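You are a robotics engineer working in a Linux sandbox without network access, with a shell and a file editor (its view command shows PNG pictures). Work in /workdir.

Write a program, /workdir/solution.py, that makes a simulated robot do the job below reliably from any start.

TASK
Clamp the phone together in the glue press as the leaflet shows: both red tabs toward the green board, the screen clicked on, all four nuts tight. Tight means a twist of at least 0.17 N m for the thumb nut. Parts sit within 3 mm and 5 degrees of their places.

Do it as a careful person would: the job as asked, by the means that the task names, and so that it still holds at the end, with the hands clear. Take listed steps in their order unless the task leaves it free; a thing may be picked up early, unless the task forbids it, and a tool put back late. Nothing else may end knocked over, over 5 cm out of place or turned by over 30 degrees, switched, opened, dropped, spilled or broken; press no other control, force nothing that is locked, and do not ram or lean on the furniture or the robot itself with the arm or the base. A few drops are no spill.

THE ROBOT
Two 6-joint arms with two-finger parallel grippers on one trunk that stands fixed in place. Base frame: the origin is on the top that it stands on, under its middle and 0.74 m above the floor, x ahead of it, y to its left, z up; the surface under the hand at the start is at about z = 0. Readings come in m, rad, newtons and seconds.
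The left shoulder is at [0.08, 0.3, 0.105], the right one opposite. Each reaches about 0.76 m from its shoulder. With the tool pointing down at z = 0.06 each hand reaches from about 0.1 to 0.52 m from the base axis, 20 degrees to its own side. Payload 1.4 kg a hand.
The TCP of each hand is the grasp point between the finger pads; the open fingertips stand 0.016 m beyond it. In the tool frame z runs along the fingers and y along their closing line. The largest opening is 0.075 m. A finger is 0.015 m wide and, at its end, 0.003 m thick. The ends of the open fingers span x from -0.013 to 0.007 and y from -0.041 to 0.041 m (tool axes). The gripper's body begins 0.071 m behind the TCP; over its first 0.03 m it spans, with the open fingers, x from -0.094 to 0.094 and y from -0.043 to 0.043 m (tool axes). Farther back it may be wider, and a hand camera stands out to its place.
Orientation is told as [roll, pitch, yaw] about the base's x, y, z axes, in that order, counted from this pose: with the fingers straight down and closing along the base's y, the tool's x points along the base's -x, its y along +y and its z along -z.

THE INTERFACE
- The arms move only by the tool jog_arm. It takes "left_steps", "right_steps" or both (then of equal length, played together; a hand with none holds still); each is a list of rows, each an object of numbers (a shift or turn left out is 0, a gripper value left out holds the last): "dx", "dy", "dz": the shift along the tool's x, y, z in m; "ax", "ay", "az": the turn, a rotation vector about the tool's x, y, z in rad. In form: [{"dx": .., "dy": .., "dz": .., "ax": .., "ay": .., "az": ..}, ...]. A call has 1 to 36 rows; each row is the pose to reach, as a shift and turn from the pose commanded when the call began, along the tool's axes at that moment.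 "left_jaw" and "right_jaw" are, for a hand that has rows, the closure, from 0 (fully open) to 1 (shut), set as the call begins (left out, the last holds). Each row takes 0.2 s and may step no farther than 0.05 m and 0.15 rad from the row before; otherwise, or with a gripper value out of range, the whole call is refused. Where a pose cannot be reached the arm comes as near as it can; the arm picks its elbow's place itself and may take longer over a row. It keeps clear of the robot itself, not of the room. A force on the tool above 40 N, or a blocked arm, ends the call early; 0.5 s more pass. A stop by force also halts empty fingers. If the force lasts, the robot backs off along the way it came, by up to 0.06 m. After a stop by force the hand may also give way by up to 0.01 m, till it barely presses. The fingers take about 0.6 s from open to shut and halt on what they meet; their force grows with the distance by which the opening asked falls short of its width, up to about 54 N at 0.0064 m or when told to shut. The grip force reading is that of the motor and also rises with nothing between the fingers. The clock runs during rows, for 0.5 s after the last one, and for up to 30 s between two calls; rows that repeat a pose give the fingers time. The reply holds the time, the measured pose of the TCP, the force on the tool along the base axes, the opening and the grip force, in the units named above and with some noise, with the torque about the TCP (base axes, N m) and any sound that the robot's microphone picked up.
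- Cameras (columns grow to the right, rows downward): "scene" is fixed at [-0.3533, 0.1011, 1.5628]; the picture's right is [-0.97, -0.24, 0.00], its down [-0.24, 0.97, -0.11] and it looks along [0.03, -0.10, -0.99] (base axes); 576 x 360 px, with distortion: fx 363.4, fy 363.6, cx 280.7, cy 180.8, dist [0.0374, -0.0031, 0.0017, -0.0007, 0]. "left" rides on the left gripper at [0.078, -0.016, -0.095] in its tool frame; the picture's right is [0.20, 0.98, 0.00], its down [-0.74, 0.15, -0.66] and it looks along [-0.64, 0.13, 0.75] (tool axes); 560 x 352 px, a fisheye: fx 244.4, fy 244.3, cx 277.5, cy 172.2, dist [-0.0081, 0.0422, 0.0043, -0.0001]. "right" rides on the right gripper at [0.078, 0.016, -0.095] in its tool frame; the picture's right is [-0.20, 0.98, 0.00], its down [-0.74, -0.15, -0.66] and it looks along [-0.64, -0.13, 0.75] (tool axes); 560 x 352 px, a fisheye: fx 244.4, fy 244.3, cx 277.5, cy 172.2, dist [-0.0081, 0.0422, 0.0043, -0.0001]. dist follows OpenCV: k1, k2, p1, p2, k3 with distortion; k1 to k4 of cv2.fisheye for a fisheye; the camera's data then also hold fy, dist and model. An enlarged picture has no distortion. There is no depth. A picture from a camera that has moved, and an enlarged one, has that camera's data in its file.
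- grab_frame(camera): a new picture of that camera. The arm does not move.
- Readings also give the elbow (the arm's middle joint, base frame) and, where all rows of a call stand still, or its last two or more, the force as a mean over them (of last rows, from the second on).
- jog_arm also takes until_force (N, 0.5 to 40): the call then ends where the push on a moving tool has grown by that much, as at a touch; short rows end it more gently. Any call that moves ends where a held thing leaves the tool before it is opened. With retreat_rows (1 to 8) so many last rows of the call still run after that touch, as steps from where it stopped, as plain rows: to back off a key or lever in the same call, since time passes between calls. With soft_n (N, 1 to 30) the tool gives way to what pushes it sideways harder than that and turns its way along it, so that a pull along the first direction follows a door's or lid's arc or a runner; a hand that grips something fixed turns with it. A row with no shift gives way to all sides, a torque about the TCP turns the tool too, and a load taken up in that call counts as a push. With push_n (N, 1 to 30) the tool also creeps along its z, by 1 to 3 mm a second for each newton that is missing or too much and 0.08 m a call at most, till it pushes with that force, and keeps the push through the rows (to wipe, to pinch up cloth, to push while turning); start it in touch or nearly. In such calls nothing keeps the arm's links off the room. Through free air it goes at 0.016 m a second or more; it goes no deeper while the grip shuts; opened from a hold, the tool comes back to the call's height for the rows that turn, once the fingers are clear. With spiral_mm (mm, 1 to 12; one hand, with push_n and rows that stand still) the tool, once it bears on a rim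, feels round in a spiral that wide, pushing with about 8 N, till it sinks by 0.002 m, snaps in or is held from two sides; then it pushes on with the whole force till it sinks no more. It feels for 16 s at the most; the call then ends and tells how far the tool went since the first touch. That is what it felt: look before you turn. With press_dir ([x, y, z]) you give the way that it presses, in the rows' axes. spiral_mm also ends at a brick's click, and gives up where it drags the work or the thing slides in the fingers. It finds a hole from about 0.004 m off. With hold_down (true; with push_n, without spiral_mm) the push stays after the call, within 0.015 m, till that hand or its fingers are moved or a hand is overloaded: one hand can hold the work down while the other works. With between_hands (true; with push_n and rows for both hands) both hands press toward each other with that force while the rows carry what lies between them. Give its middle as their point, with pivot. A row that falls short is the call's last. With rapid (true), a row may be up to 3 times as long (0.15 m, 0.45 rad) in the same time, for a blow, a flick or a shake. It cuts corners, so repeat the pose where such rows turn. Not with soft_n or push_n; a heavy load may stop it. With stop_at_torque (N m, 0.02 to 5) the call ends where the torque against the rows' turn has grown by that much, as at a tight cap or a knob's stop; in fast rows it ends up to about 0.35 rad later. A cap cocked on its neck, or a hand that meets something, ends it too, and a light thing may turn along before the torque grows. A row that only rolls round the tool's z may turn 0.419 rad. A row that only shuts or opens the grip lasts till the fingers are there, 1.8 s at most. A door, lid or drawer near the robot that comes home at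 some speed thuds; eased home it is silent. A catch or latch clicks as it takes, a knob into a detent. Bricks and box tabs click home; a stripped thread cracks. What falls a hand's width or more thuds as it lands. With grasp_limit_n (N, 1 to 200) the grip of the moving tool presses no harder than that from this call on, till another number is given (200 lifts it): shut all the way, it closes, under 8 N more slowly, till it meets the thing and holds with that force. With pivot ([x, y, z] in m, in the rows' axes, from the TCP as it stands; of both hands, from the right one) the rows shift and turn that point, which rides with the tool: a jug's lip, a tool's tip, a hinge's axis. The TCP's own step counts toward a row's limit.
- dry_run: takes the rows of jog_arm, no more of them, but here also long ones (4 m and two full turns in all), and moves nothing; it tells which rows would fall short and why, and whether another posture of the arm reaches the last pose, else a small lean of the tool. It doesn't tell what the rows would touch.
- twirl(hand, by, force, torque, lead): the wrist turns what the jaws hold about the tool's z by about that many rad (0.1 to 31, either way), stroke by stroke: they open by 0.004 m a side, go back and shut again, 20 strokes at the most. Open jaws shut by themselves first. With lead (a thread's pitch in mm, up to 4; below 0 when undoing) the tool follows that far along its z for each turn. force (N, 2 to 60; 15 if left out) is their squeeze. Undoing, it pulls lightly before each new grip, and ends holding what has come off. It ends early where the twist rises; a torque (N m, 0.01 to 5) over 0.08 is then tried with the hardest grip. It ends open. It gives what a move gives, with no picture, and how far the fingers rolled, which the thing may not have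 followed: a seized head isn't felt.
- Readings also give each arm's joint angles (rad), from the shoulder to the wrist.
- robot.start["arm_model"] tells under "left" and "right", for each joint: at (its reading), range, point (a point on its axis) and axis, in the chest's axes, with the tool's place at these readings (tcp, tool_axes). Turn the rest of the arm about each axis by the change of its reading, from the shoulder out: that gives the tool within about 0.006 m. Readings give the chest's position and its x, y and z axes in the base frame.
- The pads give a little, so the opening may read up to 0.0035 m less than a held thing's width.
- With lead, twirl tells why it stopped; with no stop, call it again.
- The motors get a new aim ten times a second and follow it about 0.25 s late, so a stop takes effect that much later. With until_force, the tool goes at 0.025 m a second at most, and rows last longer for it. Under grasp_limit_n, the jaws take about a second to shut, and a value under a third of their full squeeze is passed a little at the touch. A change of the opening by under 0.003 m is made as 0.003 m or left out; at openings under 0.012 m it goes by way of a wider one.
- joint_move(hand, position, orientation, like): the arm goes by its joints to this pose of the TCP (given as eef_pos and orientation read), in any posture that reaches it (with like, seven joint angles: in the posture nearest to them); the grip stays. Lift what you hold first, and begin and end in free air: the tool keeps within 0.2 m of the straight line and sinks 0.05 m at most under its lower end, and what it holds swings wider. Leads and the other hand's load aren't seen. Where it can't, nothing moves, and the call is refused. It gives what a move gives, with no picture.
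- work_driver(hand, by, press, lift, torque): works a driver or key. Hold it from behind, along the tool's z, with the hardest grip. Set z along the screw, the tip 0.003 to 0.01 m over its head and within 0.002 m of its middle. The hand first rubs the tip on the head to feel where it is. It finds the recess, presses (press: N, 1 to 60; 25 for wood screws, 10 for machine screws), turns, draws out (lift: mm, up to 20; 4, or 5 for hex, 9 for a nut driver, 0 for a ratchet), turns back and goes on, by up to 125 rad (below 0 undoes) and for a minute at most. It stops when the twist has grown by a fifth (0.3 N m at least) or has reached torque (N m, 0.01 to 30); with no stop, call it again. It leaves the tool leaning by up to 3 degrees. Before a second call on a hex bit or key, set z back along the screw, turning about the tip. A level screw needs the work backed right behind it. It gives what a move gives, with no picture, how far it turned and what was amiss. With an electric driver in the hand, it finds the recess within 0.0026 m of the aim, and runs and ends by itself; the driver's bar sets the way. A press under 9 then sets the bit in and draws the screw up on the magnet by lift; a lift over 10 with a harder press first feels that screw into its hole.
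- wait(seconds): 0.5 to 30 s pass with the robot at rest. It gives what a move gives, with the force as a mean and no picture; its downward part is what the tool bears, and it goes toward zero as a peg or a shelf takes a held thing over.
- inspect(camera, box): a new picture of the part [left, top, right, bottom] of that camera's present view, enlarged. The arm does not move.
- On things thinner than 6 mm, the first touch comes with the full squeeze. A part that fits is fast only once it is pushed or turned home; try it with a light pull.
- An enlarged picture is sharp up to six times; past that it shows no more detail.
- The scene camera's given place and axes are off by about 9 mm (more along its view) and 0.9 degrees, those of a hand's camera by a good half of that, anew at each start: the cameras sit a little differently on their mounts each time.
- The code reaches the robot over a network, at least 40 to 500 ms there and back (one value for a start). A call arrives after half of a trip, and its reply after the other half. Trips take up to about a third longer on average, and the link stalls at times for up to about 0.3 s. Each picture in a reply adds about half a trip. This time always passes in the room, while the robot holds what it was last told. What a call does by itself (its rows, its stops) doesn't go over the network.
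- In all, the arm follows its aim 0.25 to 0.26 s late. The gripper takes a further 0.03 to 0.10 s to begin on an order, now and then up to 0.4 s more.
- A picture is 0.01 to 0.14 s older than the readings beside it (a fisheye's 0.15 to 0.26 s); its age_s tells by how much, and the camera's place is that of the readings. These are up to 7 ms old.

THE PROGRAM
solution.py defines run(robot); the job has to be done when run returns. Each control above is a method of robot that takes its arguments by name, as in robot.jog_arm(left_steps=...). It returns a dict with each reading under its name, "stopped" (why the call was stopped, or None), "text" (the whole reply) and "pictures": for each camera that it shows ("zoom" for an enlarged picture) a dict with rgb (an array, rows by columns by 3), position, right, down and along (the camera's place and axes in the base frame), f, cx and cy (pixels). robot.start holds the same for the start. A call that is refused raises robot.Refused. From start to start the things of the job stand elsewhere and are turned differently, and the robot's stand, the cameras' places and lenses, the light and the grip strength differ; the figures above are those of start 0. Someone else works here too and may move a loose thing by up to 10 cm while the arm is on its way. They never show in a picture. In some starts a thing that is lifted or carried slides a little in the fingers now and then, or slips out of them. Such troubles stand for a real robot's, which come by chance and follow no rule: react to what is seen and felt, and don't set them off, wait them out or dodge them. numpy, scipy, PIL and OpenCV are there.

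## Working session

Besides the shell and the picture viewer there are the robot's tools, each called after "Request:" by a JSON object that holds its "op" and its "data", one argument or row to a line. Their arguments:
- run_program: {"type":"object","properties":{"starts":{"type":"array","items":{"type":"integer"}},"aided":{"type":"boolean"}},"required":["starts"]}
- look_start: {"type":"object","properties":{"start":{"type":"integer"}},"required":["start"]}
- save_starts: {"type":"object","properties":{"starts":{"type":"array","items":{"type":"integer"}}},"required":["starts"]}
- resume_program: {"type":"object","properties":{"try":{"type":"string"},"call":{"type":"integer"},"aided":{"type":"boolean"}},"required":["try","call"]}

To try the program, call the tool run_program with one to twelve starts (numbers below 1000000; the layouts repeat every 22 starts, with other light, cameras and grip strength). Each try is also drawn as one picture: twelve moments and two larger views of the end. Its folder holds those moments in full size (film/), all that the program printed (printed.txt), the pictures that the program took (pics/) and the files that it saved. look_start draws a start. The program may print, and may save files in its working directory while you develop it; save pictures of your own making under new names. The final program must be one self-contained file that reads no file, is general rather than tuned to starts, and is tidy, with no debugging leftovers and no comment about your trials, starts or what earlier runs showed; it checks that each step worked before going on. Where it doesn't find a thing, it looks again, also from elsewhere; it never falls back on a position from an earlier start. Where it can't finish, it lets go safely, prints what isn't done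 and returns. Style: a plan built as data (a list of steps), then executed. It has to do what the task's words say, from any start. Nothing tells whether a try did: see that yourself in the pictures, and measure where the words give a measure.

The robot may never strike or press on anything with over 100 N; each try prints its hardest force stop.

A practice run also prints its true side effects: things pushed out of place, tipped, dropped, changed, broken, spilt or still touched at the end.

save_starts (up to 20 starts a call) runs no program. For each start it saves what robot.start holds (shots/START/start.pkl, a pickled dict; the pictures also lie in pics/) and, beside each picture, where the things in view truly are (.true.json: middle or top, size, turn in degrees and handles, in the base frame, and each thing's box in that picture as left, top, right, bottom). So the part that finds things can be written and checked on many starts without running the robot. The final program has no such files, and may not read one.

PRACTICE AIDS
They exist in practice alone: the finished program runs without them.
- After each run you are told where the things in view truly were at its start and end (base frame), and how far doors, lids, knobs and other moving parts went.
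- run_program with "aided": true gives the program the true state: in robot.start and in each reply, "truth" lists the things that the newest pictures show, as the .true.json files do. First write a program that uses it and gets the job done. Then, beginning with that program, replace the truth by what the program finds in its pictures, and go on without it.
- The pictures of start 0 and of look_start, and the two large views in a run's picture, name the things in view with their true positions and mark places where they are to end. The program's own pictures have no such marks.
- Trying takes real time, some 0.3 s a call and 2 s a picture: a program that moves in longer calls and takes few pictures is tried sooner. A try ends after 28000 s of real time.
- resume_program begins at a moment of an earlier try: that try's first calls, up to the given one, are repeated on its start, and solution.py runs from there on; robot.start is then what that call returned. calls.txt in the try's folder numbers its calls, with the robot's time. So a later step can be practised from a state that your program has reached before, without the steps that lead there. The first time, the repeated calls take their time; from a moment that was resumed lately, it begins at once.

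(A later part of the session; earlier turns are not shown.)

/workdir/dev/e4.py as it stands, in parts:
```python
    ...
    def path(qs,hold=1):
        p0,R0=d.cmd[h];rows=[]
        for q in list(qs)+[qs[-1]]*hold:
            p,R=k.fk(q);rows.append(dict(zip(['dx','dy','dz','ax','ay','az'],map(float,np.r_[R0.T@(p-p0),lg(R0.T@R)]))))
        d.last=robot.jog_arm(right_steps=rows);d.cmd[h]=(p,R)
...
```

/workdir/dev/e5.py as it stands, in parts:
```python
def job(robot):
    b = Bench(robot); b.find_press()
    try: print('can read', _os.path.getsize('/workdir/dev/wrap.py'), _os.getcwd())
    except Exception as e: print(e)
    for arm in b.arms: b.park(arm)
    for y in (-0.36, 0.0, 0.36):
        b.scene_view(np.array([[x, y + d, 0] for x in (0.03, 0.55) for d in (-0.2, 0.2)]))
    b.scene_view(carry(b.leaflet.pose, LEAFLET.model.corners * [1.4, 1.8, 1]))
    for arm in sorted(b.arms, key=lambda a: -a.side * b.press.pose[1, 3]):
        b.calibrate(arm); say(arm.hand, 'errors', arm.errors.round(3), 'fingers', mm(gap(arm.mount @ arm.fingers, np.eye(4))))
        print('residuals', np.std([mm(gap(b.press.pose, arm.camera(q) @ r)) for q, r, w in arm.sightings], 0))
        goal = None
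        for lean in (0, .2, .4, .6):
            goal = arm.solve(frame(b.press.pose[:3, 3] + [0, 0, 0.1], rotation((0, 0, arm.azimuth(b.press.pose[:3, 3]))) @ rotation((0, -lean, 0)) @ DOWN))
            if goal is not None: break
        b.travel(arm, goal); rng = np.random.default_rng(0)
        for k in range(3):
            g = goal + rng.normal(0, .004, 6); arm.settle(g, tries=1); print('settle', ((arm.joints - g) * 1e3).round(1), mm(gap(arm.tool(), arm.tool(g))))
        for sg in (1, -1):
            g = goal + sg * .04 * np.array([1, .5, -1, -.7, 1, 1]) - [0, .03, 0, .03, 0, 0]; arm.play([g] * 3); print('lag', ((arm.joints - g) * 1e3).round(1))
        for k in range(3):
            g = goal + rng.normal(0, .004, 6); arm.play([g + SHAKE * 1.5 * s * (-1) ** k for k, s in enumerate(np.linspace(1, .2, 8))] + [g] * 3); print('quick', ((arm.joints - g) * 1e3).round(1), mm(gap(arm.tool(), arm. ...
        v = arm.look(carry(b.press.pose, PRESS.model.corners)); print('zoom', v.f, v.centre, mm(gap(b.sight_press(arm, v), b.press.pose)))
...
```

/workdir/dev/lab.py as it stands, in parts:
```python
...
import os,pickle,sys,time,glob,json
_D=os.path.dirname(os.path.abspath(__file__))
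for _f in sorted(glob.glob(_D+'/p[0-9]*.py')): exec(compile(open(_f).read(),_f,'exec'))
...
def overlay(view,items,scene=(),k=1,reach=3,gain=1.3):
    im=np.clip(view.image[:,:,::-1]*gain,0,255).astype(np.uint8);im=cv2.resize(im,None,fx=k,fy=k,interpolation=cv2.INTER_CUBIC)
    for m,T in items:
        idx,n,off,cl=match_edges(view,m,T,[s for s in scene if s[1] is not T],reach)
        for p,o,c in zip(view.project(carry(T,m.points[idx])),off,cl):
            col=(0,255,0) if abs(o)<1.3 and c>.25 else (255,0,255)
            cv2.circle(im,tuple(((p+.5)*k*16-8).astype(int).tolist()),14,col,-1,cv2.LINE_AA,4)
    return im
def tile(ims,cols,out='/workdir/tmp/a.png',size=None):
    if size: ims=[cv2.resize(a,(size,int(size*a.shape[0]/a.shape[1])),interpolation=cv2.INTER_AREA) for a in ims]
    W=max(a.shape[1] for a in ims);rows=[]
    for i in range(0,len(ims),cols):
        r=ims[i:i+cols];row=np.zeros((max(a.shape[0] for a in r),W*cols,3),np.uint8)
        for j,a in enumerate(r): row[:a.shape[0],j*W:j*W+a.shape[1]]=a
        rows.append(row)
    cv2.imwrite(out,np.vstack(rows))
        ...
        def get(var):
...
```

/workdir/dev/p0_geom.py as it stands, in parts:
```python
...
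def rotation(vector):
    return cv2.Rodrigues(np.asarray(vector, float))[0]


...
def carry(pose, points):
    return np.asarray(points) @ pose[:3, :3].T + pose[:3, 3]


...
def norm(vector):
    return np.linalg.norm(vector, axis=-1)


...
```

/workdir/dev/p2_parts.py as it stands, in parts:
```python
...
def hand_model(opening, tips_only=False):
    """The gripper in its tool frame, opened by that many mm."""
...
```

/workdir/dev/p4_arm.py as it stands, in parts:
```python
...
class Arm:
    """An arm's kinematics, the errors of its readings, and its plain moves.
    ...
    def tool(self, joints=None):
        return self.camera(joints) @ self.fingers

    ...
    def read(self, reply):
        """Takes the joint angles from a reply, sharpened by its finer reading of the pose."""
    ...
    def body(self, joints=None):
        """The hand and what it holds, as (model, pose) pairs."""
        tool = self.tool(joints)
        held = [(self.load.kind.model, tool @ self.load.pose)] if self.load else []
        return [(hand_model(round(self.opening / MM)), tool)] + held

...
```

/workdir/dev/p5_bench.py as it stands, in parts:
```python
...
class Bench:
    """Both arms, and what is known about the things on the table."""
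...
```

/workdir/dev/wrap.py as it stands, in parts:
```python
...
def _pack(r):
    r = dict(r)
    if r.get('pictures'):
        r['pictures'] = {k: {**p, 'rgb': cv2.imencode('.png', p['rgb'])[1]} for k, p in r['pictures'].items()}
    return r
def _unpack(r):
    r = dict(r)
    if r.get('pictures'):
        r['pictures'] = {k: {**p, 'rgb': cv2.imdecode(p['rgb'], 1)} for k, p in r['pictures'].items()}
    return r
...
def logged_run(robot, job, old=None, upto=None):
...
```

```bash
cd /workdir && cat > tmp/t1.py <<'EOF'
exec(open('/workdir/dev/lab.py').read().replace('__file__',"'/workdir/dev/lab.py'"))
exec(open('/workdir/dev/wrap.py').read())
out=pickle.load(open('runs/009_start12/dry.pkl','rb'))
log=pickle.load(open('runs/009_start12/log.pkl','rb'))
class R: start=_unpack(log[0][2])
arm=Arm(R,'right')
print(arm.points, arm.axes, arm.home)
import collections
print(collections.Counter(t[:60] for q,t in out))
rows=[]
for q,t in out:
    T=arm.tool(q); hand=hand_model(75)
    P=carry(T,hand.shell)
    dm=norm(P[:,:2]); ds=norm(P[:,:2]-arm.points[0,:2]); 
    low=P[:,2]<0.16
    rows.append((('ok ' if 'every row' in t else 'BAD'),round(dm.min()*1e3),round(ds[low].min()*1e3),round(ds.min()*1e3),round(norm(T[:2,3]-arm.points[0,:2])*1e3),round(T[2,3]*1e3),q.round(2),'' if 'every row' in t else t[:110]))
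for r in sorted(rows,key=lambda r:r[1])[:30]: print(*r)
print()
for r in sorted([r for r in rows if r[1]>70],key=lambda r:r[2])[:45]: print(*r)
EOF
python tmp/t1.py
```

```text
[[ 0.0599 -0.3001  0.0643]
 [ 0.0799 -0.3     0.1052]
 [ 0.191  -0.2995  0.3447]
 [ 0.4418 -0.2983  0.3717]
 [ 0.4818 -0.2982  0.298 ]
 [ 0.4425 -0.298   0.2624]] [[ 0.      0.      1.    ]
 [-0.0046  1.      0.    ]
 [-0.0046  1.      0.    ]
 [-0.0046  1.      0.    ]
 [-1.     -0.0046 -0.0067]
 [ 0.0067  0.0084 -0.9999]] [0.0045 0.4342 1.2694 1.4312 1.5624 0.0117]
Counter({'right hand would fall short: row 1 (row 1: the arm would mee': 70, 'every row is in reach': 46, 'right hand would fall short: row 1 (row 1: joint 6 at its en': 4})
BAD 1 216 215 333 69 [1.84 0.24 1.76 0.95 1.56 0.08] right hand would fall short: row 1 (row 1: the arm would meet the robot's body; short by 0.122 m and 0.401 rad
BAD 1 247 247 312 23 [ 1.69  0.26  1.93  0.92  1.45 -1.1 ] right hand would fall short: row 1 (row 1: the arm would meet the robot's body; short by 0.09 m and 0.524 rad;
BAD 1 257 232 302 72 [ 1.76  0.37  1.61  1.29  1.55 -0.75] right hand would fall short: row 1 (row 1: the arm would meet the robot's body; short by 0.092 m and 0.471 rad
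BAD 2 170 157 221 47 [ 1.52  0.31  1.88  1.28  1.5  -0.48] right hand would fall short: row 1 (row 1: the arm would meet the robot's body; short by 0.035 m and 0.175 rad
BAD 2 175 175 229 51 [1.74 0.08 2.05 1.15 1.66 1.12] right hand would fall short: row 1 (row 1: the arm would meet the robot's body; short by 0.039 m and 0.052 rad
BAD 2 199 199 292 36 [1.74 0.38 1.75 1.11 1.72 0.34] right hand would fall short: row 1 (row 1: the arm would meet the robot's body; short by 0.082 m and 0.244 rad
BAD 2 256 256 308 74 [ 1.71  0.37  1.59  1.34  1.44 -1.16] right hand would fall short: row 1 (row 1: the arm would meet the robot's body; short by 0.083 m and 0.506 rad
BAD 3 203 171 241 69 [1.57 0.19 1.87 1.25 1.68 0.69] right hand would fall short: row 1 (row 1: the arm would meet the robot's body; short by 0.019 m and 0.035 rad
BAD 3 153 153 262 53 [ 1.53 -0.04  2.15  0.84  1.63 -0.61] right hand would fall short: row 1 (row 1: the arm would meet the robot's body; short by 0.015 m and 0.07 rad;
BAD 6 218 218 279 38 [1.61 0.55 1.59 1.35 1.53 0.47] right hand would fall short: row 1 (row 1: the arm would meet the robot's body; short by 0.071 m and 0.175 rad
BAD 7 184 184 276 43 [1.5  0.31 1.81 1.11 1.59 0.32] right hand would fall short: row 1 (row 1: the arm would meet the robot's body; short by 0.026 m and 0.07 rad;
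BAD 8 232 232 301 32 [ 1.48  0.18  2.    0.89  1.53 -1.05] right hand would fall short: row 1 (row 1: the arm would meet the robot's body; short by 0.027 m and 0.157 rad
BAD 9 267 267 319 45 [ 1.66  0.44  1.67  1.28  1.68 -1.51] right hand would fall short: row 1 (row 1: joint 6 at its end (1 is at the shoulder); short by 0.235 m and 1.6
BAD 10 208 199 277 111 [ 1.53 -0.12  2.    1.12  1.55  1.55] right hand would fall short: row 1 (row 1: the arm would meet the robot's body; short by 0.02 m and 0.0 rad; n
BAD 13 242 242 331 20 [ 1.75  0.17  2.07  0.8   1.34 -1.81] right hand would fall short: row 1 (row 1: joint 6 at its end (1 is at the shoulder); short by 0.256 m and 1.3
BAD 13 227 218 289 86 [ 1.71  0.13  1.83  1.14  1.48 -0.92] right hand would fall short: row 1 (row 1: the arm would meet the robot's body; short by 0.063 m and 0.367 rad
BAD 13 182 182 273 69 [ 1.71  0.15  1.88  1.1   1.44 -0.65] right hand would fall short: row 1 (row 1: the arm would meet the robot's body; short by 0.075 m and 0.384 rad
ok  13 240 220 319 110 [ 1.52 -0.07  1.97  0.97  1.46 -1.56] 
BAD 14 259 254 312 116 [ 2.06  0.32  1.54  1.41  1.75 -1.1 ] right hand would fall short: row 1 (row 1: joint 6 at its end (1 is at the shoulder); short by 0.274 m and 1.6
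BAD 14 159 152 219 112 [ 1.88 -0.17  2.02  1.22  1.5  -0.95] right hand would fall short: row 1 (row 1: the arm would meet the robot's body; short by 0.029 m and 0.192 rad
BAD 17 245 245 324 45 [1.47 0.16 1.98 0.83 1.51 1.12] right hand would fall short: row 1 (row 1: the arm would meet the robot's body; short by 0.044 m and 0.035 rad
ok  22 101 101 254 114 [ 1.56 -0.59  2.41  0.59  1.6  -0.19] 
BAD 23 184 184 259 48 [ 1.44 -0.12  2.25  0.87  1.58  1.46] right hand would fall short: row 1 (row 1: the arm would meet the robot's body; short by 0.011 m and 0.0 rad; 
ok  25 135 134 194 95 [ 1.74 -0.17  2.09  1.29  1.27 -1.2 ] 
ok  26 197 197 256 88 [1.18 0.06 1.93 1.25 1.55 1.34] 
ok  26 224 169 259 102 [1.45 0.15 1.76 1.29 1.76 0.58] 
ok  32 123 87 241 54 [ 1.97 -0.65  2.74  0.34  1.83 -0.89] 
ok  34 160 160 208 53 [1.33 0.15 2.07 1.22 1.41 0.94] 
BAD 36 54 54 191 59 [ 2.01 -0.51  2.51  0.78  1.87 -0.33] right hand would fall short: row 1 (row 1: the arm would meet the robot's body; short by 0.143 m and 0.785 rad
BAD 37 126 126 170 74 [ 1.88 -0.04  2.11  1.42  1.9   1.54] right hand would fall short: row 1 (row 1: the arm would meet the robot's body; short by 0.026 m and 0.035 rad

BAD 150 0 0 79 69 [ 2.18 -0.75  2.59  1.41  1.85 -0.68] right hand would fall short: row 1 (row 1: the arm would meet the robot's body; short by 0.086 m and 0.785 rad
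BAD 135 1 1 90 57 [ 1.76 -0.73  2.56  1.19  1.72 -0.23] right hand would fall short: row 1 (row 1: the arm would meet the robot's body; short by 0.082 m and 0.471 rad
BAD 104 2 2 116 33 [ 1.57 -0.54  2.57  1.    1.44 -0.23] right hand would fall short: row 1 (row 1: the arm would meet the robot's body; short by 0.12 m and 0.576 rad;
BAD 167 3 3 76 35 [ 0.9  -0.69  2.63  1.13  1.57 -0.15] right hand would fall short: row 1 (row 1: the arm would meet the robot's body; short by 0.097 m and 0.332 rad
BAD 196 4 2 75 31 [ 0.11 -1.2   2.77  1.39  1.   -0.52] right hand would fall short: row 1 (row 1: the arm would meet the robot's body; short by 0.155 m and 0.401 rad
BAD 147 6 6 78 53 [ 1.23 -0.83  2.59  1.21  1.61 -0.23] right hand would fall short: row 1 (row 1: the arm would meet the robot's body; short by 0.079 m and 0.367 rad
BAD 92 7 7 150 62 [ 1.85 -0.8   2.59  0.91  1.78  0.27] right hand would fall short: row 1 (row 1: the arm would meet the robot's body; short by 0.17 m and 0.681 rad;
BAD 184 8 2 101 86 [ 0.83 -0.85  2.47  1.22  1.52  0.16] right hand would fall short: row 1 (row 1: the arm would meet the robot's body; short by 0.079 m and 0.192 rad
BAD 136 10 10 93 77 [ 1.05 -0.68  2.45  1.27  1.4  -0.45] right hand would fall short: row 1 (row 1: the arm would meet the robot's body; short by 0.046 m and 0.227 rad
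BAD 184 12 12 81 37 [ 0.58 -1.03  2.69  1.2   1.34 -0.8 ] right hand would fall short: row 1 (row 1: the arm would meet the robot's body; short by 0.057 m and 0.279 rad
BAD 162 17 11 100 96 [ 2.41 -0.96  2.48  1.35  1.73 -0.86] right hand would fall short: row 1 (row 1: the arm would meet the robot's body; short by 0.141 m and 1.152 rad
BAD 146 19 19 92 54 [ 0.62 -0.82  2.61  1.3   1.47  1.17] right hand would fall short: row 1 (row 1: the arm would meet the robot's body; short by 0.075 m and 0.122 rad
BAD 205 22 22 111 64 [-0.4  -0.86  2.63  1.25  1.28  0.97] right hand would fall short: row 1 (row 1: the arm would meet the robot's body; short by 0.036 m and 0.192 rad
BAD 137 26 26 90 43 [ 1.72 -0.61  2.61  1.29  1.66 -1.29] right hand would fall short: row 1 (row 1: the arm would meet the robot's body; short by 0.072 m and 0.698 rad
BAD 218 27 27 85 42 [ 0.38 -0.61  2.57  1.17  1.44 -0.59] right hand would fall short: row 1 (row 1: the arm would meet the robot's body; short by 0.041 m and 0.14 rad;
BAD 205 28 28 87 79 [ 0.52 -0.6   2.42  1.39  1.49 -1.04] right hand would fall short: row 1 (row 1: the arm would meet the robot's body; short by 0.029 m and 0.175 rad
BAD 206 29 29 88 22 [-0.06 -0.63  2.66  1.19  1.65  1.36] right hand would fall short: row 1 (row 1: the arm would meet the robot's body; short by 0.045 m and 0.227 rad
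BAD 159 29 28 89 104 [ 0.47 -0.62  2.35  1.48  1.55  0.99] right hand would fall short: row 1 (row 1: the arm would meet the robot's body; short by 0.037 m and 0.07 rad;
BAD 157 30 26 102 62 [ 1.02 -0.41  2.46  1.22  1.77 -0.34] right hand would fall short: row 1 (row 1: the arm would meet the robot's body; short by 0.022 m and 0.122 rad
BAD 132 33 30 104 92 [ 1.5  -0.72  2.43  1.35  1.66 -0.95] right hand would fall short: row 1 (row 1: the arm would meet the robot's body; short by 0.034 m and 0.279 rad
BAD 164 33 33 149 46 [ 0.98 -0.36  2.47  0.98  2.    0.28] right hand would fall short: row 1 (row 1: the arm would meet the robot's body; short by 0.043 m and 0.14 rad;
BAD 124 34 34 87 74 [ 1.76 -0.52  2.41  1.42  1.33 -1.29] right hand would fall short: row 1 (row 1: the arm would meet the robot's body; short by 0.112 m and 0.925 rad
BAD 229 35 35 90 20 [ 0.43 -0.49  2.61  1.24  1.41 -1.75] right hand would fall short: row 1 (row 1: the arm would meet the robot's body; short by 0.034 m and 0.262 rad
BAD 75 36 36 131 31 [ 1.69 -0.25  2.44  1.02  1.55 -0.18] right hand would fall short: row 1 (row 1: the arm would meet the robot's body; short by 0.117 m and 0.576 rad
BAD 172 40 31 94 118 [ 0.95 -0.64  2.27  1.48  1.41 -0.99] right hand would fall short: row 1 (row 1: the arm would meet the robot's body; short by 0.026 m and 0.175 rad
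BAD 96 40 40 110 28 [ 1.6  -0.66  2.63  1.06  1.28 -1.01] right hand would fall short: row 1 (row 1: the arm would meet the robot's body; short by 0.119 m and 0.82 rad;
BAD 240 41 41 104 81 [-0.31 -0.58  2.41  1.34  1.63  1.03] right hand would fall short: row 1 (row 1: the arm would meet the robot's body; short by 0.015 m and 0.087 rad
BAD 142 44 44 99 76 [ 1.3  -0.46  2.42  1.32  1.71 -0.66] right hand would fall short: row 1 (row 1: the arm would meet the robot's body; short by 0.028 m and 0.192 rad
BAD 249 44 44 94 49 [ 0.24 -0.5   2.5   1.19  1.51 -0.64] right hand would fall short: row 1 (row 1: the arm would meet the robot's body; short by 0.011 m and 0.035 rad
BAD 200 45 14 72 92 [ 0.68 -0.51  2.38  1.42  1.65 -0.35] right hand would fall short: row 1 (row 1: the arm would meet the robot's body; short by 0.028 m and 0.105 rad
BAD 178 45 43 104 105 [ 0.99 -0.59  2.31  1.45  1.51 -1.18] right hand would fall short: row 1 (row 1: the arm would meet the robot's body; short by 0.011 m and 0.087 rad
BAD 174 47 47 124 27 [ 0.82 -0.27  2.48  1.03  1.62 -0.46] right hand would fall short: row 1 (row 1: the arm would meet the robot's body; short by 0.017 m and 0.087 rad
BAD 149 48 48 100 60 [ 1.19 -0.42  2.44  1.31  1.51 -1.11] right hand would fall short: row 1 (row 1: the arm would meet the robot's body; short by 0.028 m and 0.209 rad
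BAD 125 50 50 137 32 [ 1.25 -0.74  2.68  0.95  1.51  0.99] right hand would fall short: row 1 (row 1: the arm would meet the robot's body; short by 0.061 m and 0.07 rad;
BAD 226 50 50 93 51 [ 0.4  -0.29  2.45  1.32  1.55 -1.17] right hand would fall short: row 1 (row 1: the arm would meet the robot's body; short by 0.016 m and 0.105 rad
ok  217 51 46 137 97 [-0.19 -0.79  2.46  1.2   1.43  1.01] 
BAD 149 52 52 110 27 [ 1.25 -0.4   2.58  1.11  1.66 -1.05] right hand would fall short: row 1 (row 1: the arm would meet the robot's body; short by 0.029 m and 0.227 rad
BAD 151 54 54 138 39 [ 0.73 -0.67  2.62  0.98  1.49  0.9 ] right hand would fall short: row 1 (row 1: the arm would meet the robot's body; short by 0.014 m and 0.017 rad
BAD 126 55 42 117 57 [ 1.07 -0.25  2.36  1.21  1.57 -0.42] right hand would fall short: row 1 (row 1: the arm would meet the robot's body; short by 0.015 m and 0.087 rad
BAD 140 57 2 79 92 [ 1.84 -0.73  2.41  1.35  1.71  0.08] right hand would fall short: row 1 (row 1: the arm would meet the robot's body; short by 0.077 m and 0.384 rad
BAD 232 57 57 109 94 [-0.13 -0.4   2.3   1.44  1.59  1.12] right hand would fall short: row 1 (row 1: the arm would meet the robot's body; short by 0.003 m and 0.017 rad
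BAD 130 57 52 111 41 [ 1.06 -0.02  2.34  1.21  1.64 -0.35] right hand would fall short: row 1 (row 1: the arm would meet the robot's body; short by 0.013 m and 0.07 rad;
BAD 75 61 61 144 26 [ 1.52 -0.19  2.41  1.    1.52 -0.49] right hand would fall short: row 1 (row 1: the arm would meet the robot's body; short by 0.048 m and 0.262 rad
BAD 87 63 50 111 78 [ 2.   -0.5   2.39  1.26  1.6  -0.6 ] right hand would fall short: row 1 (row 1: the arm would meet the robot's body; short by 0.101 m and 0.698 rad
ok  175 67 61 136 102 [ 0.58 -0.65  2.35  1.22  1.57  0.72] 
```

View /workdir/start0/pics/000_scene.png

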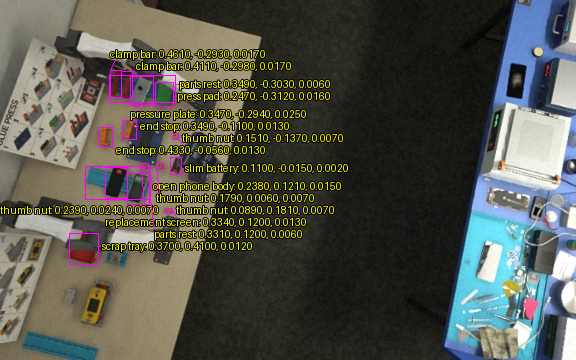

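```bash
cd /workdir && ls runs/008_start12 runs/008_start12/film runs/008_start12/pics | head -70; python - <<'EOF'
exec(open('/workdir/dev/lab.py').read().replace('__file__',"'/workdir/dev/lab.py'"))
exec(open('/workdir/dev/wrap.py').read())
log=pickle.load(open('runs/008_start12/log.pkl','rb'))
ims=[]
for n,(name,kw,r,t) in enumerate(log):
    if name=='inspect' and kw['camera']=='scene':
        p=_unpack(r)['pictures']['zoom']; print(n,kw,p['rgb'].shape,p['f']); ims.append(p['rgb'][:,:,::-1])
tile(ims,2)
EOF
```

```text
runs/008_start12:
calls.txt
film
film.png
log.pkl
pics
printed.txt
solution.py

runs/008_start12/film:
00_0s.png
01_14s.png
02_20s.png
03_38s.png
04_51s.png
05_64s.png
06_70s.png
07_81s.png
08_97s.png
09_113s.png
10_120s.png
11_136s.png

runs/008_start12/pics:
000_left.json
000_left.png
000_right.json
000_right.png
000_scene.json
000_scene.png
004_zoom.json
004_zoom.png
005_zoom.json
005_zoom.png
006_zoom.json
006_zoom.png
007_zoom.json
007_zoom.png
010_right.json
010_right.png
013_right.json
013_right.png
015_right.json
015_right.png
018_right.json
018_right.png
020_right.json
020_right.png
023_right.json
023_right.png
026_right.json
026_right.png
027_zoom.json
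027_zoom.png
041_zoom.json
041_zoom.png
046_left.json
046_left.png
049_left.json
049_left.png
051_left.json
051_left.png
054_left.json
054_left.png
056_left.json
056_left.png
059_left.json
059_left.png
061_left.json
061_left.png
3 {'camera': 'scene', 'box': [301, 63, 357, 125]} (358, 576, 3) 1310.4
4 {'camera': 'scene', 'box': [254, 58, 313, 119]} (358, 576, 3) 1336.3
5 {'camera': 'scene', 'box': [208, 54, 269, 114]} (358, 576, 3) 1356.0
6 {'camera': 'scene', 'box': [262, 18, 345, 76]} (358, 576, 3) 1424.7
```

View /workdir/tmp/a.png

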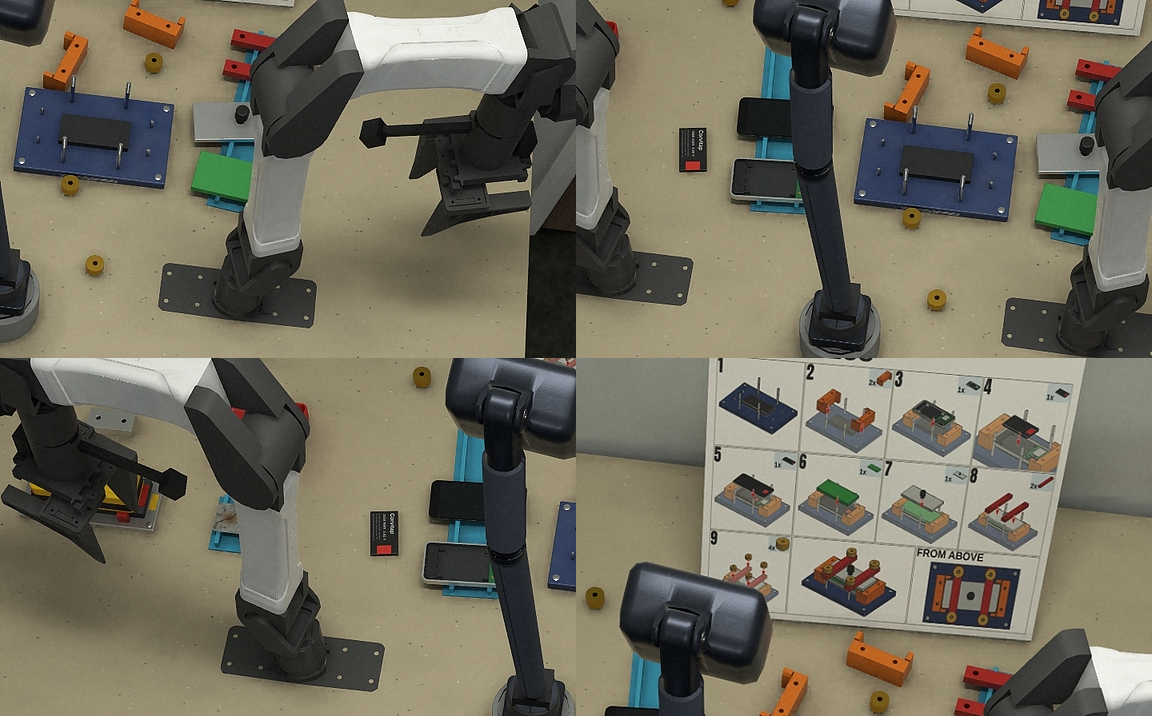

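```bash
cd /workdir && cat >> dev/lab.py <<'EOF'
exec(open(_D+'/wrap.py').read())
def load(run):
    return pickle.load(open(glob.glob('/workdir/runs/%s*/log.pkl'%run)[0],'rb'))
EOF
cat > tmp/t1.py <<'EOF'
import sys; sys.path.insert(0,'/workdir/dev'); from lab import *; import lab
out=pickle.load(open('runs/009_start12/dry.pkl','rb'))
log=load('009_start12')
class R: start=lab._unpack(log[0][2])
arm=Arm(R,'right')
hand=hand_model(75)
D=[]
for q,t in out:
    if 'joint 6' in t[:70]: continue
    T=arm.tool(q); P=carry(T,hand.shell)
    # elbow
    R1=rotation(arm.axes[0]*(q[0]-arm.home[0])); R2=rotation(arm.axes[1]*(q[1]-arm.home[1]))
    sh=arm.points[0]+R1@(arm.points[1]-arm.points[0]); el=sh+R1@R2@(arm.points[2]-arm.points[1])
    u=el-sh; s=np.clip((P-sh)@u/(u@u),0,1); du=norm(P-sh-s[:,None]*u).min()
    low=P[:,2]<0.13
    D.append(('every row' in t,P,du,norm(P[low][:,:2]-arm.points[0,:2]).min(),q,t))
best=[]
for cx in np.arange(-.08,.021,.01):
  dm=np.array([norm(P[:,:2]-[cx,0]).min() for ok,P,*_ in D]); ok=np.array([d[0] for d in D]); du=np.array([d[2] for d in D]); db=np.array([d[3] for d in D])
  for r in np.arange(.02,.1,.005):
    for ru in np.arange(.02,.1,.005):
      for rb in np.arange(.03,.12,.005):
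        pred=(dm>r)&(du>ru)&(db>rb); best.append(((pred&~ok).sum()*2+(~pred&ok).sum(),(pred&~ok).sum(),cx,r,ru,rb))
best.sort(); print(np.array(best[:12]))
_,_,cx,r,ru,rb=best[0]
for ok,P,du,db,q,t in D:
    dm=norm(P[:,:2]-[cx,0]).min()
    if ((dm>r)&(du>ru)&(db>rb))!=ok: print(ok,round(dm*1e3),round(du*1e3),round(db*1e3),q.round(2),t[60:130])
EOF
python tmp/t1.py
```

```text
[[ 7.     1.    -0.01   0.02   0.04   0.07 ]
 [ 8.     0.    -0.06   0.07   0.04   0.07 ]
 [ 8.     0.    -0.05   0.06   0.04   0.07 ]
 [ 8.     0.    -0.04   0.05   0.04   0.07 ]
 [ 8.     0.    -0.03   0.04   0.04   0.07 ]
 [ 8.     1.    -0.01   0.02   0.045  0.07 ]
 [ 9.     0.    -0.08   0.09   0.04   0.07 ]
 [ 9.     0.    -0.07   0.08   0.04   0.07 ]
 [ 9.     0.    -0.06   0.07   0.045  0.07 ]
 [ 9.     0.    -0.05   0.06   0.045  0.07 ]
 [ 9.     0.    -0.05   0.065  0.04   0.07 ]
 [ 9.     0.    -0.04   0.05   0.045  0.07 ]]
False 36 108 127 [ 1.88 -0.04  2.11  1.42  1.9   1.54] t the robot's body; short by 0.026 m and 0.035 rad; no clear posture r
True 207 38 120 [ 0.59 -0.3   2.23  1.35  1.32 -0.29] 
True 221 50 60 [-0.19 -0.79  2.46  1.2   1.43  1.01] 
True 218 28 80 [ 0.59 -0.38  2.33  1.36  1.74  0.47] 
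True 292 33 78 [-0.02 -0.54  2.29  1.38  1.53 -0.4 ] 
True 126 29 112 [ 1.27 -0.75  2.32  1.22  1.65  0.2 ] 
```

```bash
cd /workdir && python - <<'EOF'
import json,glob
for s in (12,9):
    seen={}
    for f in glob.glob('shots/%d/pics/000_*.true.json'%s):
        d=json.load(open(f))
        if s==12 and 'scene' in f: print(json.dumps(d)[:700])
        for t in (d if isinstance(d,list) else d['things']):
            seen[(t['name'],tuple(t.get('middle',t.get('top'))))]=t
    print(s)
    for k,t in sorted(seen.items()): print(k,{a:b for a,b in t.items() if a not in('name','box','middle')})
EOF
```

```text
{"time_s": 0.0, "things": [{"name": "end stop", "centre": [0.369, -0.038, 0.013], "size": [0.032, 0.076, 0.026], "yaw": -107.0, "tilt": 0, "foot_top_z": [0.0, 0.026], "box": [287, 69, 294, 79]}, {"name": "end stop", "centre": [0.45, -0.149, 0.013], "size": [0.032, 0.076, 0.026], "yaw": 162.0, "tilt": 0, "foot_top_z": [0.0, 0.026], "box": [301, 62, 311, 71]}, {"name": "open phone body", "centre": [0.213, 0.108, 0.015], "size": [0.124, 0.058, 0.006], "yaw": -86.0, "tilt": 0, "foot_top_z": [0.012, 0.019], "box": [261, 85, 274, 93]}, {"name": "slim battery", "centre": [0.254, 0.229, 0.002], "size": [0.065, 0.036, 0.004], "yaw": -170.0, "tilt": 0, "foot_top_z": [0.0, 0.004], "box": [252, 80, 257,Traceback (most recent call last):
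  File "<stdin>", line 8, in <module>
TypeError: 'NoneType' object is not iterable
```

```bash
cd /workdir && cat >> dev/lab.py <<'EOF'
def truth(s):
    seen={}
    for f in glob.glob('/workdir/shots/%d/pics/000_*.true.json'%s):
        for t in json.load(open(f))['things']:
            c=t.get('centre') or t.get('top') or t.get('middle')
            if c: seen[(t['name'],tuple(c))]=t
    return seen
EOF
cat > tmp/t2.py <<'EOF'
import sys; sys.path.insert(0,'/workdir/dev'); from lab import *; import lab
s=int(sys.argv[1])
for k,t in sorted(truth(s).items()): print(k,t.get('yaw'),t.get('tilt'),t.get('foot_top_z'))
log=load('008_start%d'%s)
src=open('/workdir/dev/e5.py').read(); src=src.replace('b = Bench(robot);','global B; B = b = Bench(robot);'); exec(src,lab.__dict__)
lab.logged_run(None,lab.job,old=log)
B=lab.B; print(B.press.pose, len(B.survey_views))
pickle.dump(([(v.image,v.f,v.centre,v.fisheye,v.pose,body[0][1]) for v,body in B.survey_views],B.press.pose),open('/workdir/tmp/sv%d.pkl'%s,'wb'))
tile([overlay(v,[]) for v,_ in B.survey_views],3)
EOF
python tmp/t2.py 9 | cut -c1-200; python tmp/t2.py 12 | cut -c1-200
```

```text
('clamp bar', (0.413, -0.213, 0.017)) 23.0 0 [0.012, 0.022]
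('clamp bar', (0.459, -0.194, 0.017)) 23.0 0 [0.012, 0.022]
('cracked lcd', (0.24, 0.52, 0.015)) -90.0 0 [0.012, 0.017]
('end stop', (0.435, 0.069, 0.013)) 9.0 0 [0.0, 0.026]
('end stop', (0.468, -0.045, 0.013)) 27.0 0 [0.0, 0.026]
('open phone body', (0.236, 0.23, 0.015)) -74.0 0 [0.012, 0.019]
('parts rest', (0.325, 0.256, 0.006)) -74.0 0 [0.0, 0.012]
('parts rest', (0.356, -0.237, 0.006)) -67.0 0 [0.0, 0.012]
('press pad', (0.261, -0.277, 0.016)) -67.0 0 [0.012, 0.02]
('pressure plate', (0.347, -0.241, 0.025)) -67.0 0 [0.012, 0.038]
('replacement screen', (0.328, 0.257, 0.013)) -74.0 0 [0.012, 0.014]
('scrap tray', (0.37, 0.51, 0.012)) -90.0 0 [0.0, 0.024]
('slim battery', (0.334, 0.217, 0.016)) 133.0 0 [0.014, 0.019]
('thumb nut', (0.341, 0.086, 0.007)) 178.0 0 [0.0, 0.014]
('thumb nut', (0.382, 0.002, 0.007)) -89.0 0 [0.0, 0.014]
('thumb nut', (0.435, 0.141, 0.007)) -50.0 0 [0.0, 0.014]
can read 2653 /workdir
[#21 t=45 r=4] left errors [ 0.011  0.002 -0.016 -0.063  0.05  -0.06   0.003  0.007  0.012  0.004  0.004 -0.001 -0.001  0.    -0.     0.001 -0.002 -0.003  0.005 -0.003  0.005 -0.011 -0.007  0.008] fin
residuals [0.3291 0.4089 0.4978 0.1069 0.1576 0.086 ]
settle [ 0.2 -0.5  0.1  0.7 -0.5 -0.4] [-0.22  0.08  0.2  -0.    0.03 -0.03]
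settle [-0.9  2.6 -2.6  3.6  0.4 -0.9] [ 0.19  0.49 -0.18  0.18  0.11  0.  ]
settle [-0.7  1.6  2.1 -1.4  0.2 -1. ] [ 0.18  0.32 -1.06  0.11  0.07 -0.01]
lag [ 1.1  4.6 -0.5  6.7 -7.9 -5.7]
lag [ 2.9  5.1 -3.  -6.3 13.2 16.5]
quick [ 2.4 -3.1  1.2  1.4  4.5  3.3] [-0.57  0.32  0.9   0.13 -0.22  0.05]
quick [ 0.7 -2.6  1.9 -1.7  3.3  2. ] [ 0.15  0.14  0.44  0.   -0.23  0.08]
quick [ 0.6 -2.1  2.4 -0.2  4.4  1.1] [ 0.06  0.68  0.2   0.16 -0.19  0.03]
zoom 424.2 [281.9 465.4] [ 0.31  0.46 -0.17 -0.32  0.21 -0.09]
[#47 t=113 r=7] right errors [-0.004  0.01   0.007  0.029  0.038 -0.004 -0.004 -0.001  0.005  0.003  0.004 -0.001  0.02   0.004 -0.    -0.002 -0.003  0.001 -0.002  0.001  0.009 -0.004  0.001  0.002] f
residuals [0.5312 0.3282 0.5332 0.1329 0.2059 0.1008]
settle [ 0.6  0.9  3.6 -2.4  1.  -2.1] [-0.09 -0.25 -1.15 -0.13  0.01  0.15]
settle [ 0.3  2.  -6.6  3.2  2.9  2.7] [ 0.6   0.51  0.81 -0.02 -0.19 -0.14]
settle [ 0.2  1.4 -1.8  2.5 -2.5 -1.1] [-0.49  0.1   0.01 -0.02  0.19  0.08]
lag [ 0.5  4.7  0.8  7.4 -8.5 -6. ]
lag [-1.   2.4 -0.9 -5.5  5.  10.4]
quick [ 2.1  3.5 -3.3  1.7  1.   1.9] [-0.4   0.64 -0.47 -0.13  0.01  0.01]
quick [-0.1 -0.   4.5 -0.8  0.5  1.9] [-0.44 -0.72 -0.98 -0.19  0.09 -0.12]
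quick [1.1 0.6 0.2 1.5 1.2 1.6] [-0.46 -0.18 -0.2  -0.15  0.01 -0.03]
zoom 415.0 [295.7 460.6] [-0.74 -0.31 -0.04  0.47  0.13  0.19]
[#57 t=141 r=7] end
[[-0.0113  0.9999  0.      0.2811]
 [-0.9999 -0.0113  0.      0.012 ]
 [ 0.      0.      1.      0.    ]
 [ 0.      0.      0.      1.    ]] 14
('clamp bar', (0.382, -0.309, 0.017)) -7.0 0 [0.012, 0.022]
('clamp bar', (0.432, -0.315, 0.017)) -7.0 0 [0.012, 0.022]
('cracked lcd', (0.24, 0.42, 0.015)) -90.0 0 [0.012, 0.017]
('end stop', (0.369, -0.038, 0.013)) -107.0 0 [0.0, 0.026]
('end stop', (0.45, -0.149, 0.013)) 162.0 0 [0.0, 0.026]
('leaflet', (0.599, -0.122, 0.133)) -88.0 0 [0.0, 0.265]
('open phone body', (0.213, 0.108, 0.015)) -86.0 0 [0.012, 0.019]
('parts rest', (0.24, 0.42, 0.006)) -90.0 0 [0.0, 0.012]
('parts rest', (0.306, 0.114, 0.006)) -86.0 0 [0.0, 0.012]
('parts rest', (0.321, -0.301, 0.006)) -97.0 0 [0.0, 0.012]
('press pad', (0.219, -0.288, 0.016)) -97.0 0 [0.012, 0.02]
('pressure plate', (0.309, -0.278, 0.025)) -82.0 0 [0.012, 0.038]
('replacement screen', (0.309, 0.114, 0.013)) -86.0 0 [0.012, 0.014]
('scrap tray', (0.37, 0.41, 0.012)) -90.0 0 [0.0, 0.024]
('slim battery', (0.254, 0.229, 0.002)) -170.0 0 [0.0, 0.004]
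('thumb nut', (0.39, -0.156, 0.007)) -79.0 0 [0.0, 0.014]
can read 2653 /workdir
[#21 t=44 r=4] right errors [-0.035  0.001  0.013  0.033 -0.001  0.018  0.003  0.001  0.004 -0.011  0.008 -0.001  0.003  0.001 -0.    -0.002 -0.001 -0.008 -0.004 -0.006  0.008  0.    -0.009  0.001] fi
residuals [0.4704 0.414  0.3659 0.1515 0.1925 0.077 ]
settle [-0.7 -0.6  0.1 -0.6  1.  -0.1] [ 0.34 -0.17  0.11  0.   -0.09 -0.03]
settle [ 0.2  4.  -2.5  2.3  1.1 -0.5] [ 0.15 -0.04 -0.47 -0.2   0.11  0.04]
settle [ 0.4 -0.8  2.2 -2.6 -1.2 -0.2] [-0.19  0.26 -0.36  0.1   0.    0.04]
lag [ 1.3  3.   4.3  8.2 -9.  -5. ]
lag [ 2.6  0.2  1.3 -5.2 11.8 12.6]
quick [ 1.9 -3.1  2.4  1.1  3.1  1. ] [-0.68 -0.57  0.38 -0.14 -0.11  0.05]
quick [ 1.9 -1.6  1.9  0.5  1.7  2.8] [-0.7  -0.16  0.05 -0.1  -0.04 -0.05]
quick [-0.4 -1.   4.4 -2.5  1.4  2.3] [-0.23 -0.56 -0.76 -0.1  -0.02 -0.15]
zoom 409.3 [268.  451.9] [-0.58 -1.05 -0.15  0.5   0.2  -0.08]
[#47 t=109 r=6] left errors [ 0.026  0.01  -0.003 -0.033  0.017 -0.032  0.002  0.001  0.001 -0.005 -0.    -0.002 -0.001  0.003 -0.     0.001 -0.003 -0.006 -0.001  0.006  0.016  0.004 -0.012 -0.   ] fi
residuals [0.2838 0.3608 0.4837 0.1286 0.1436 0.0518]
settle [-0.7  3.6 -7.9  3.3  1.3 -1.2] [ 0.89 -0.46  0.46 -0.01 -0.1  -0.01]
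settle [-0.1 -2.6  4.6 -0.   1.5 -1.8] [-0.11  1.   -0.08  0.15 -0.04 -0.08]
settle [ 0.7  3.  -5.5  0.1 -0.6  1. ] [ 0.09 -1.19  0.14 -0.15 -0.02  0.01]
lag [ 0.6  4.4  3.1  8.1 -9.7 -6.5]
lag [-1.3  6.6 -1.6 -8.7  7.1  8.4]
quick [-1.3  0.4  2.   0.7  1.7  1.7] [ 0.43  0.86 -0.66  0.19  0.01  0.19]
quick [ 0.8  0.5  3.1 -1.7  2.1  2.3] [-0.2   0.16 -0.99  0.14 -0.03  0.11]
quick [-0.9  4.1 -1.3  6.   3.   0.3] [ 0.24  1.47 -1.41  0.52  0.08  0.1 ]
zoom 364.6 [224.7 458.1] [ 0.12  0.2   0.48 -0.35  0.11  0.06]
[#57 t=136 r=7] end
[[-0.031   0.9995  0.      0.262 ]
 [-0.9995 -0.031   0.     -0.0935]
 [ 0.      0.      1.      0.    ]
 [ 0.      0.      0.      1.    ]] 14
```

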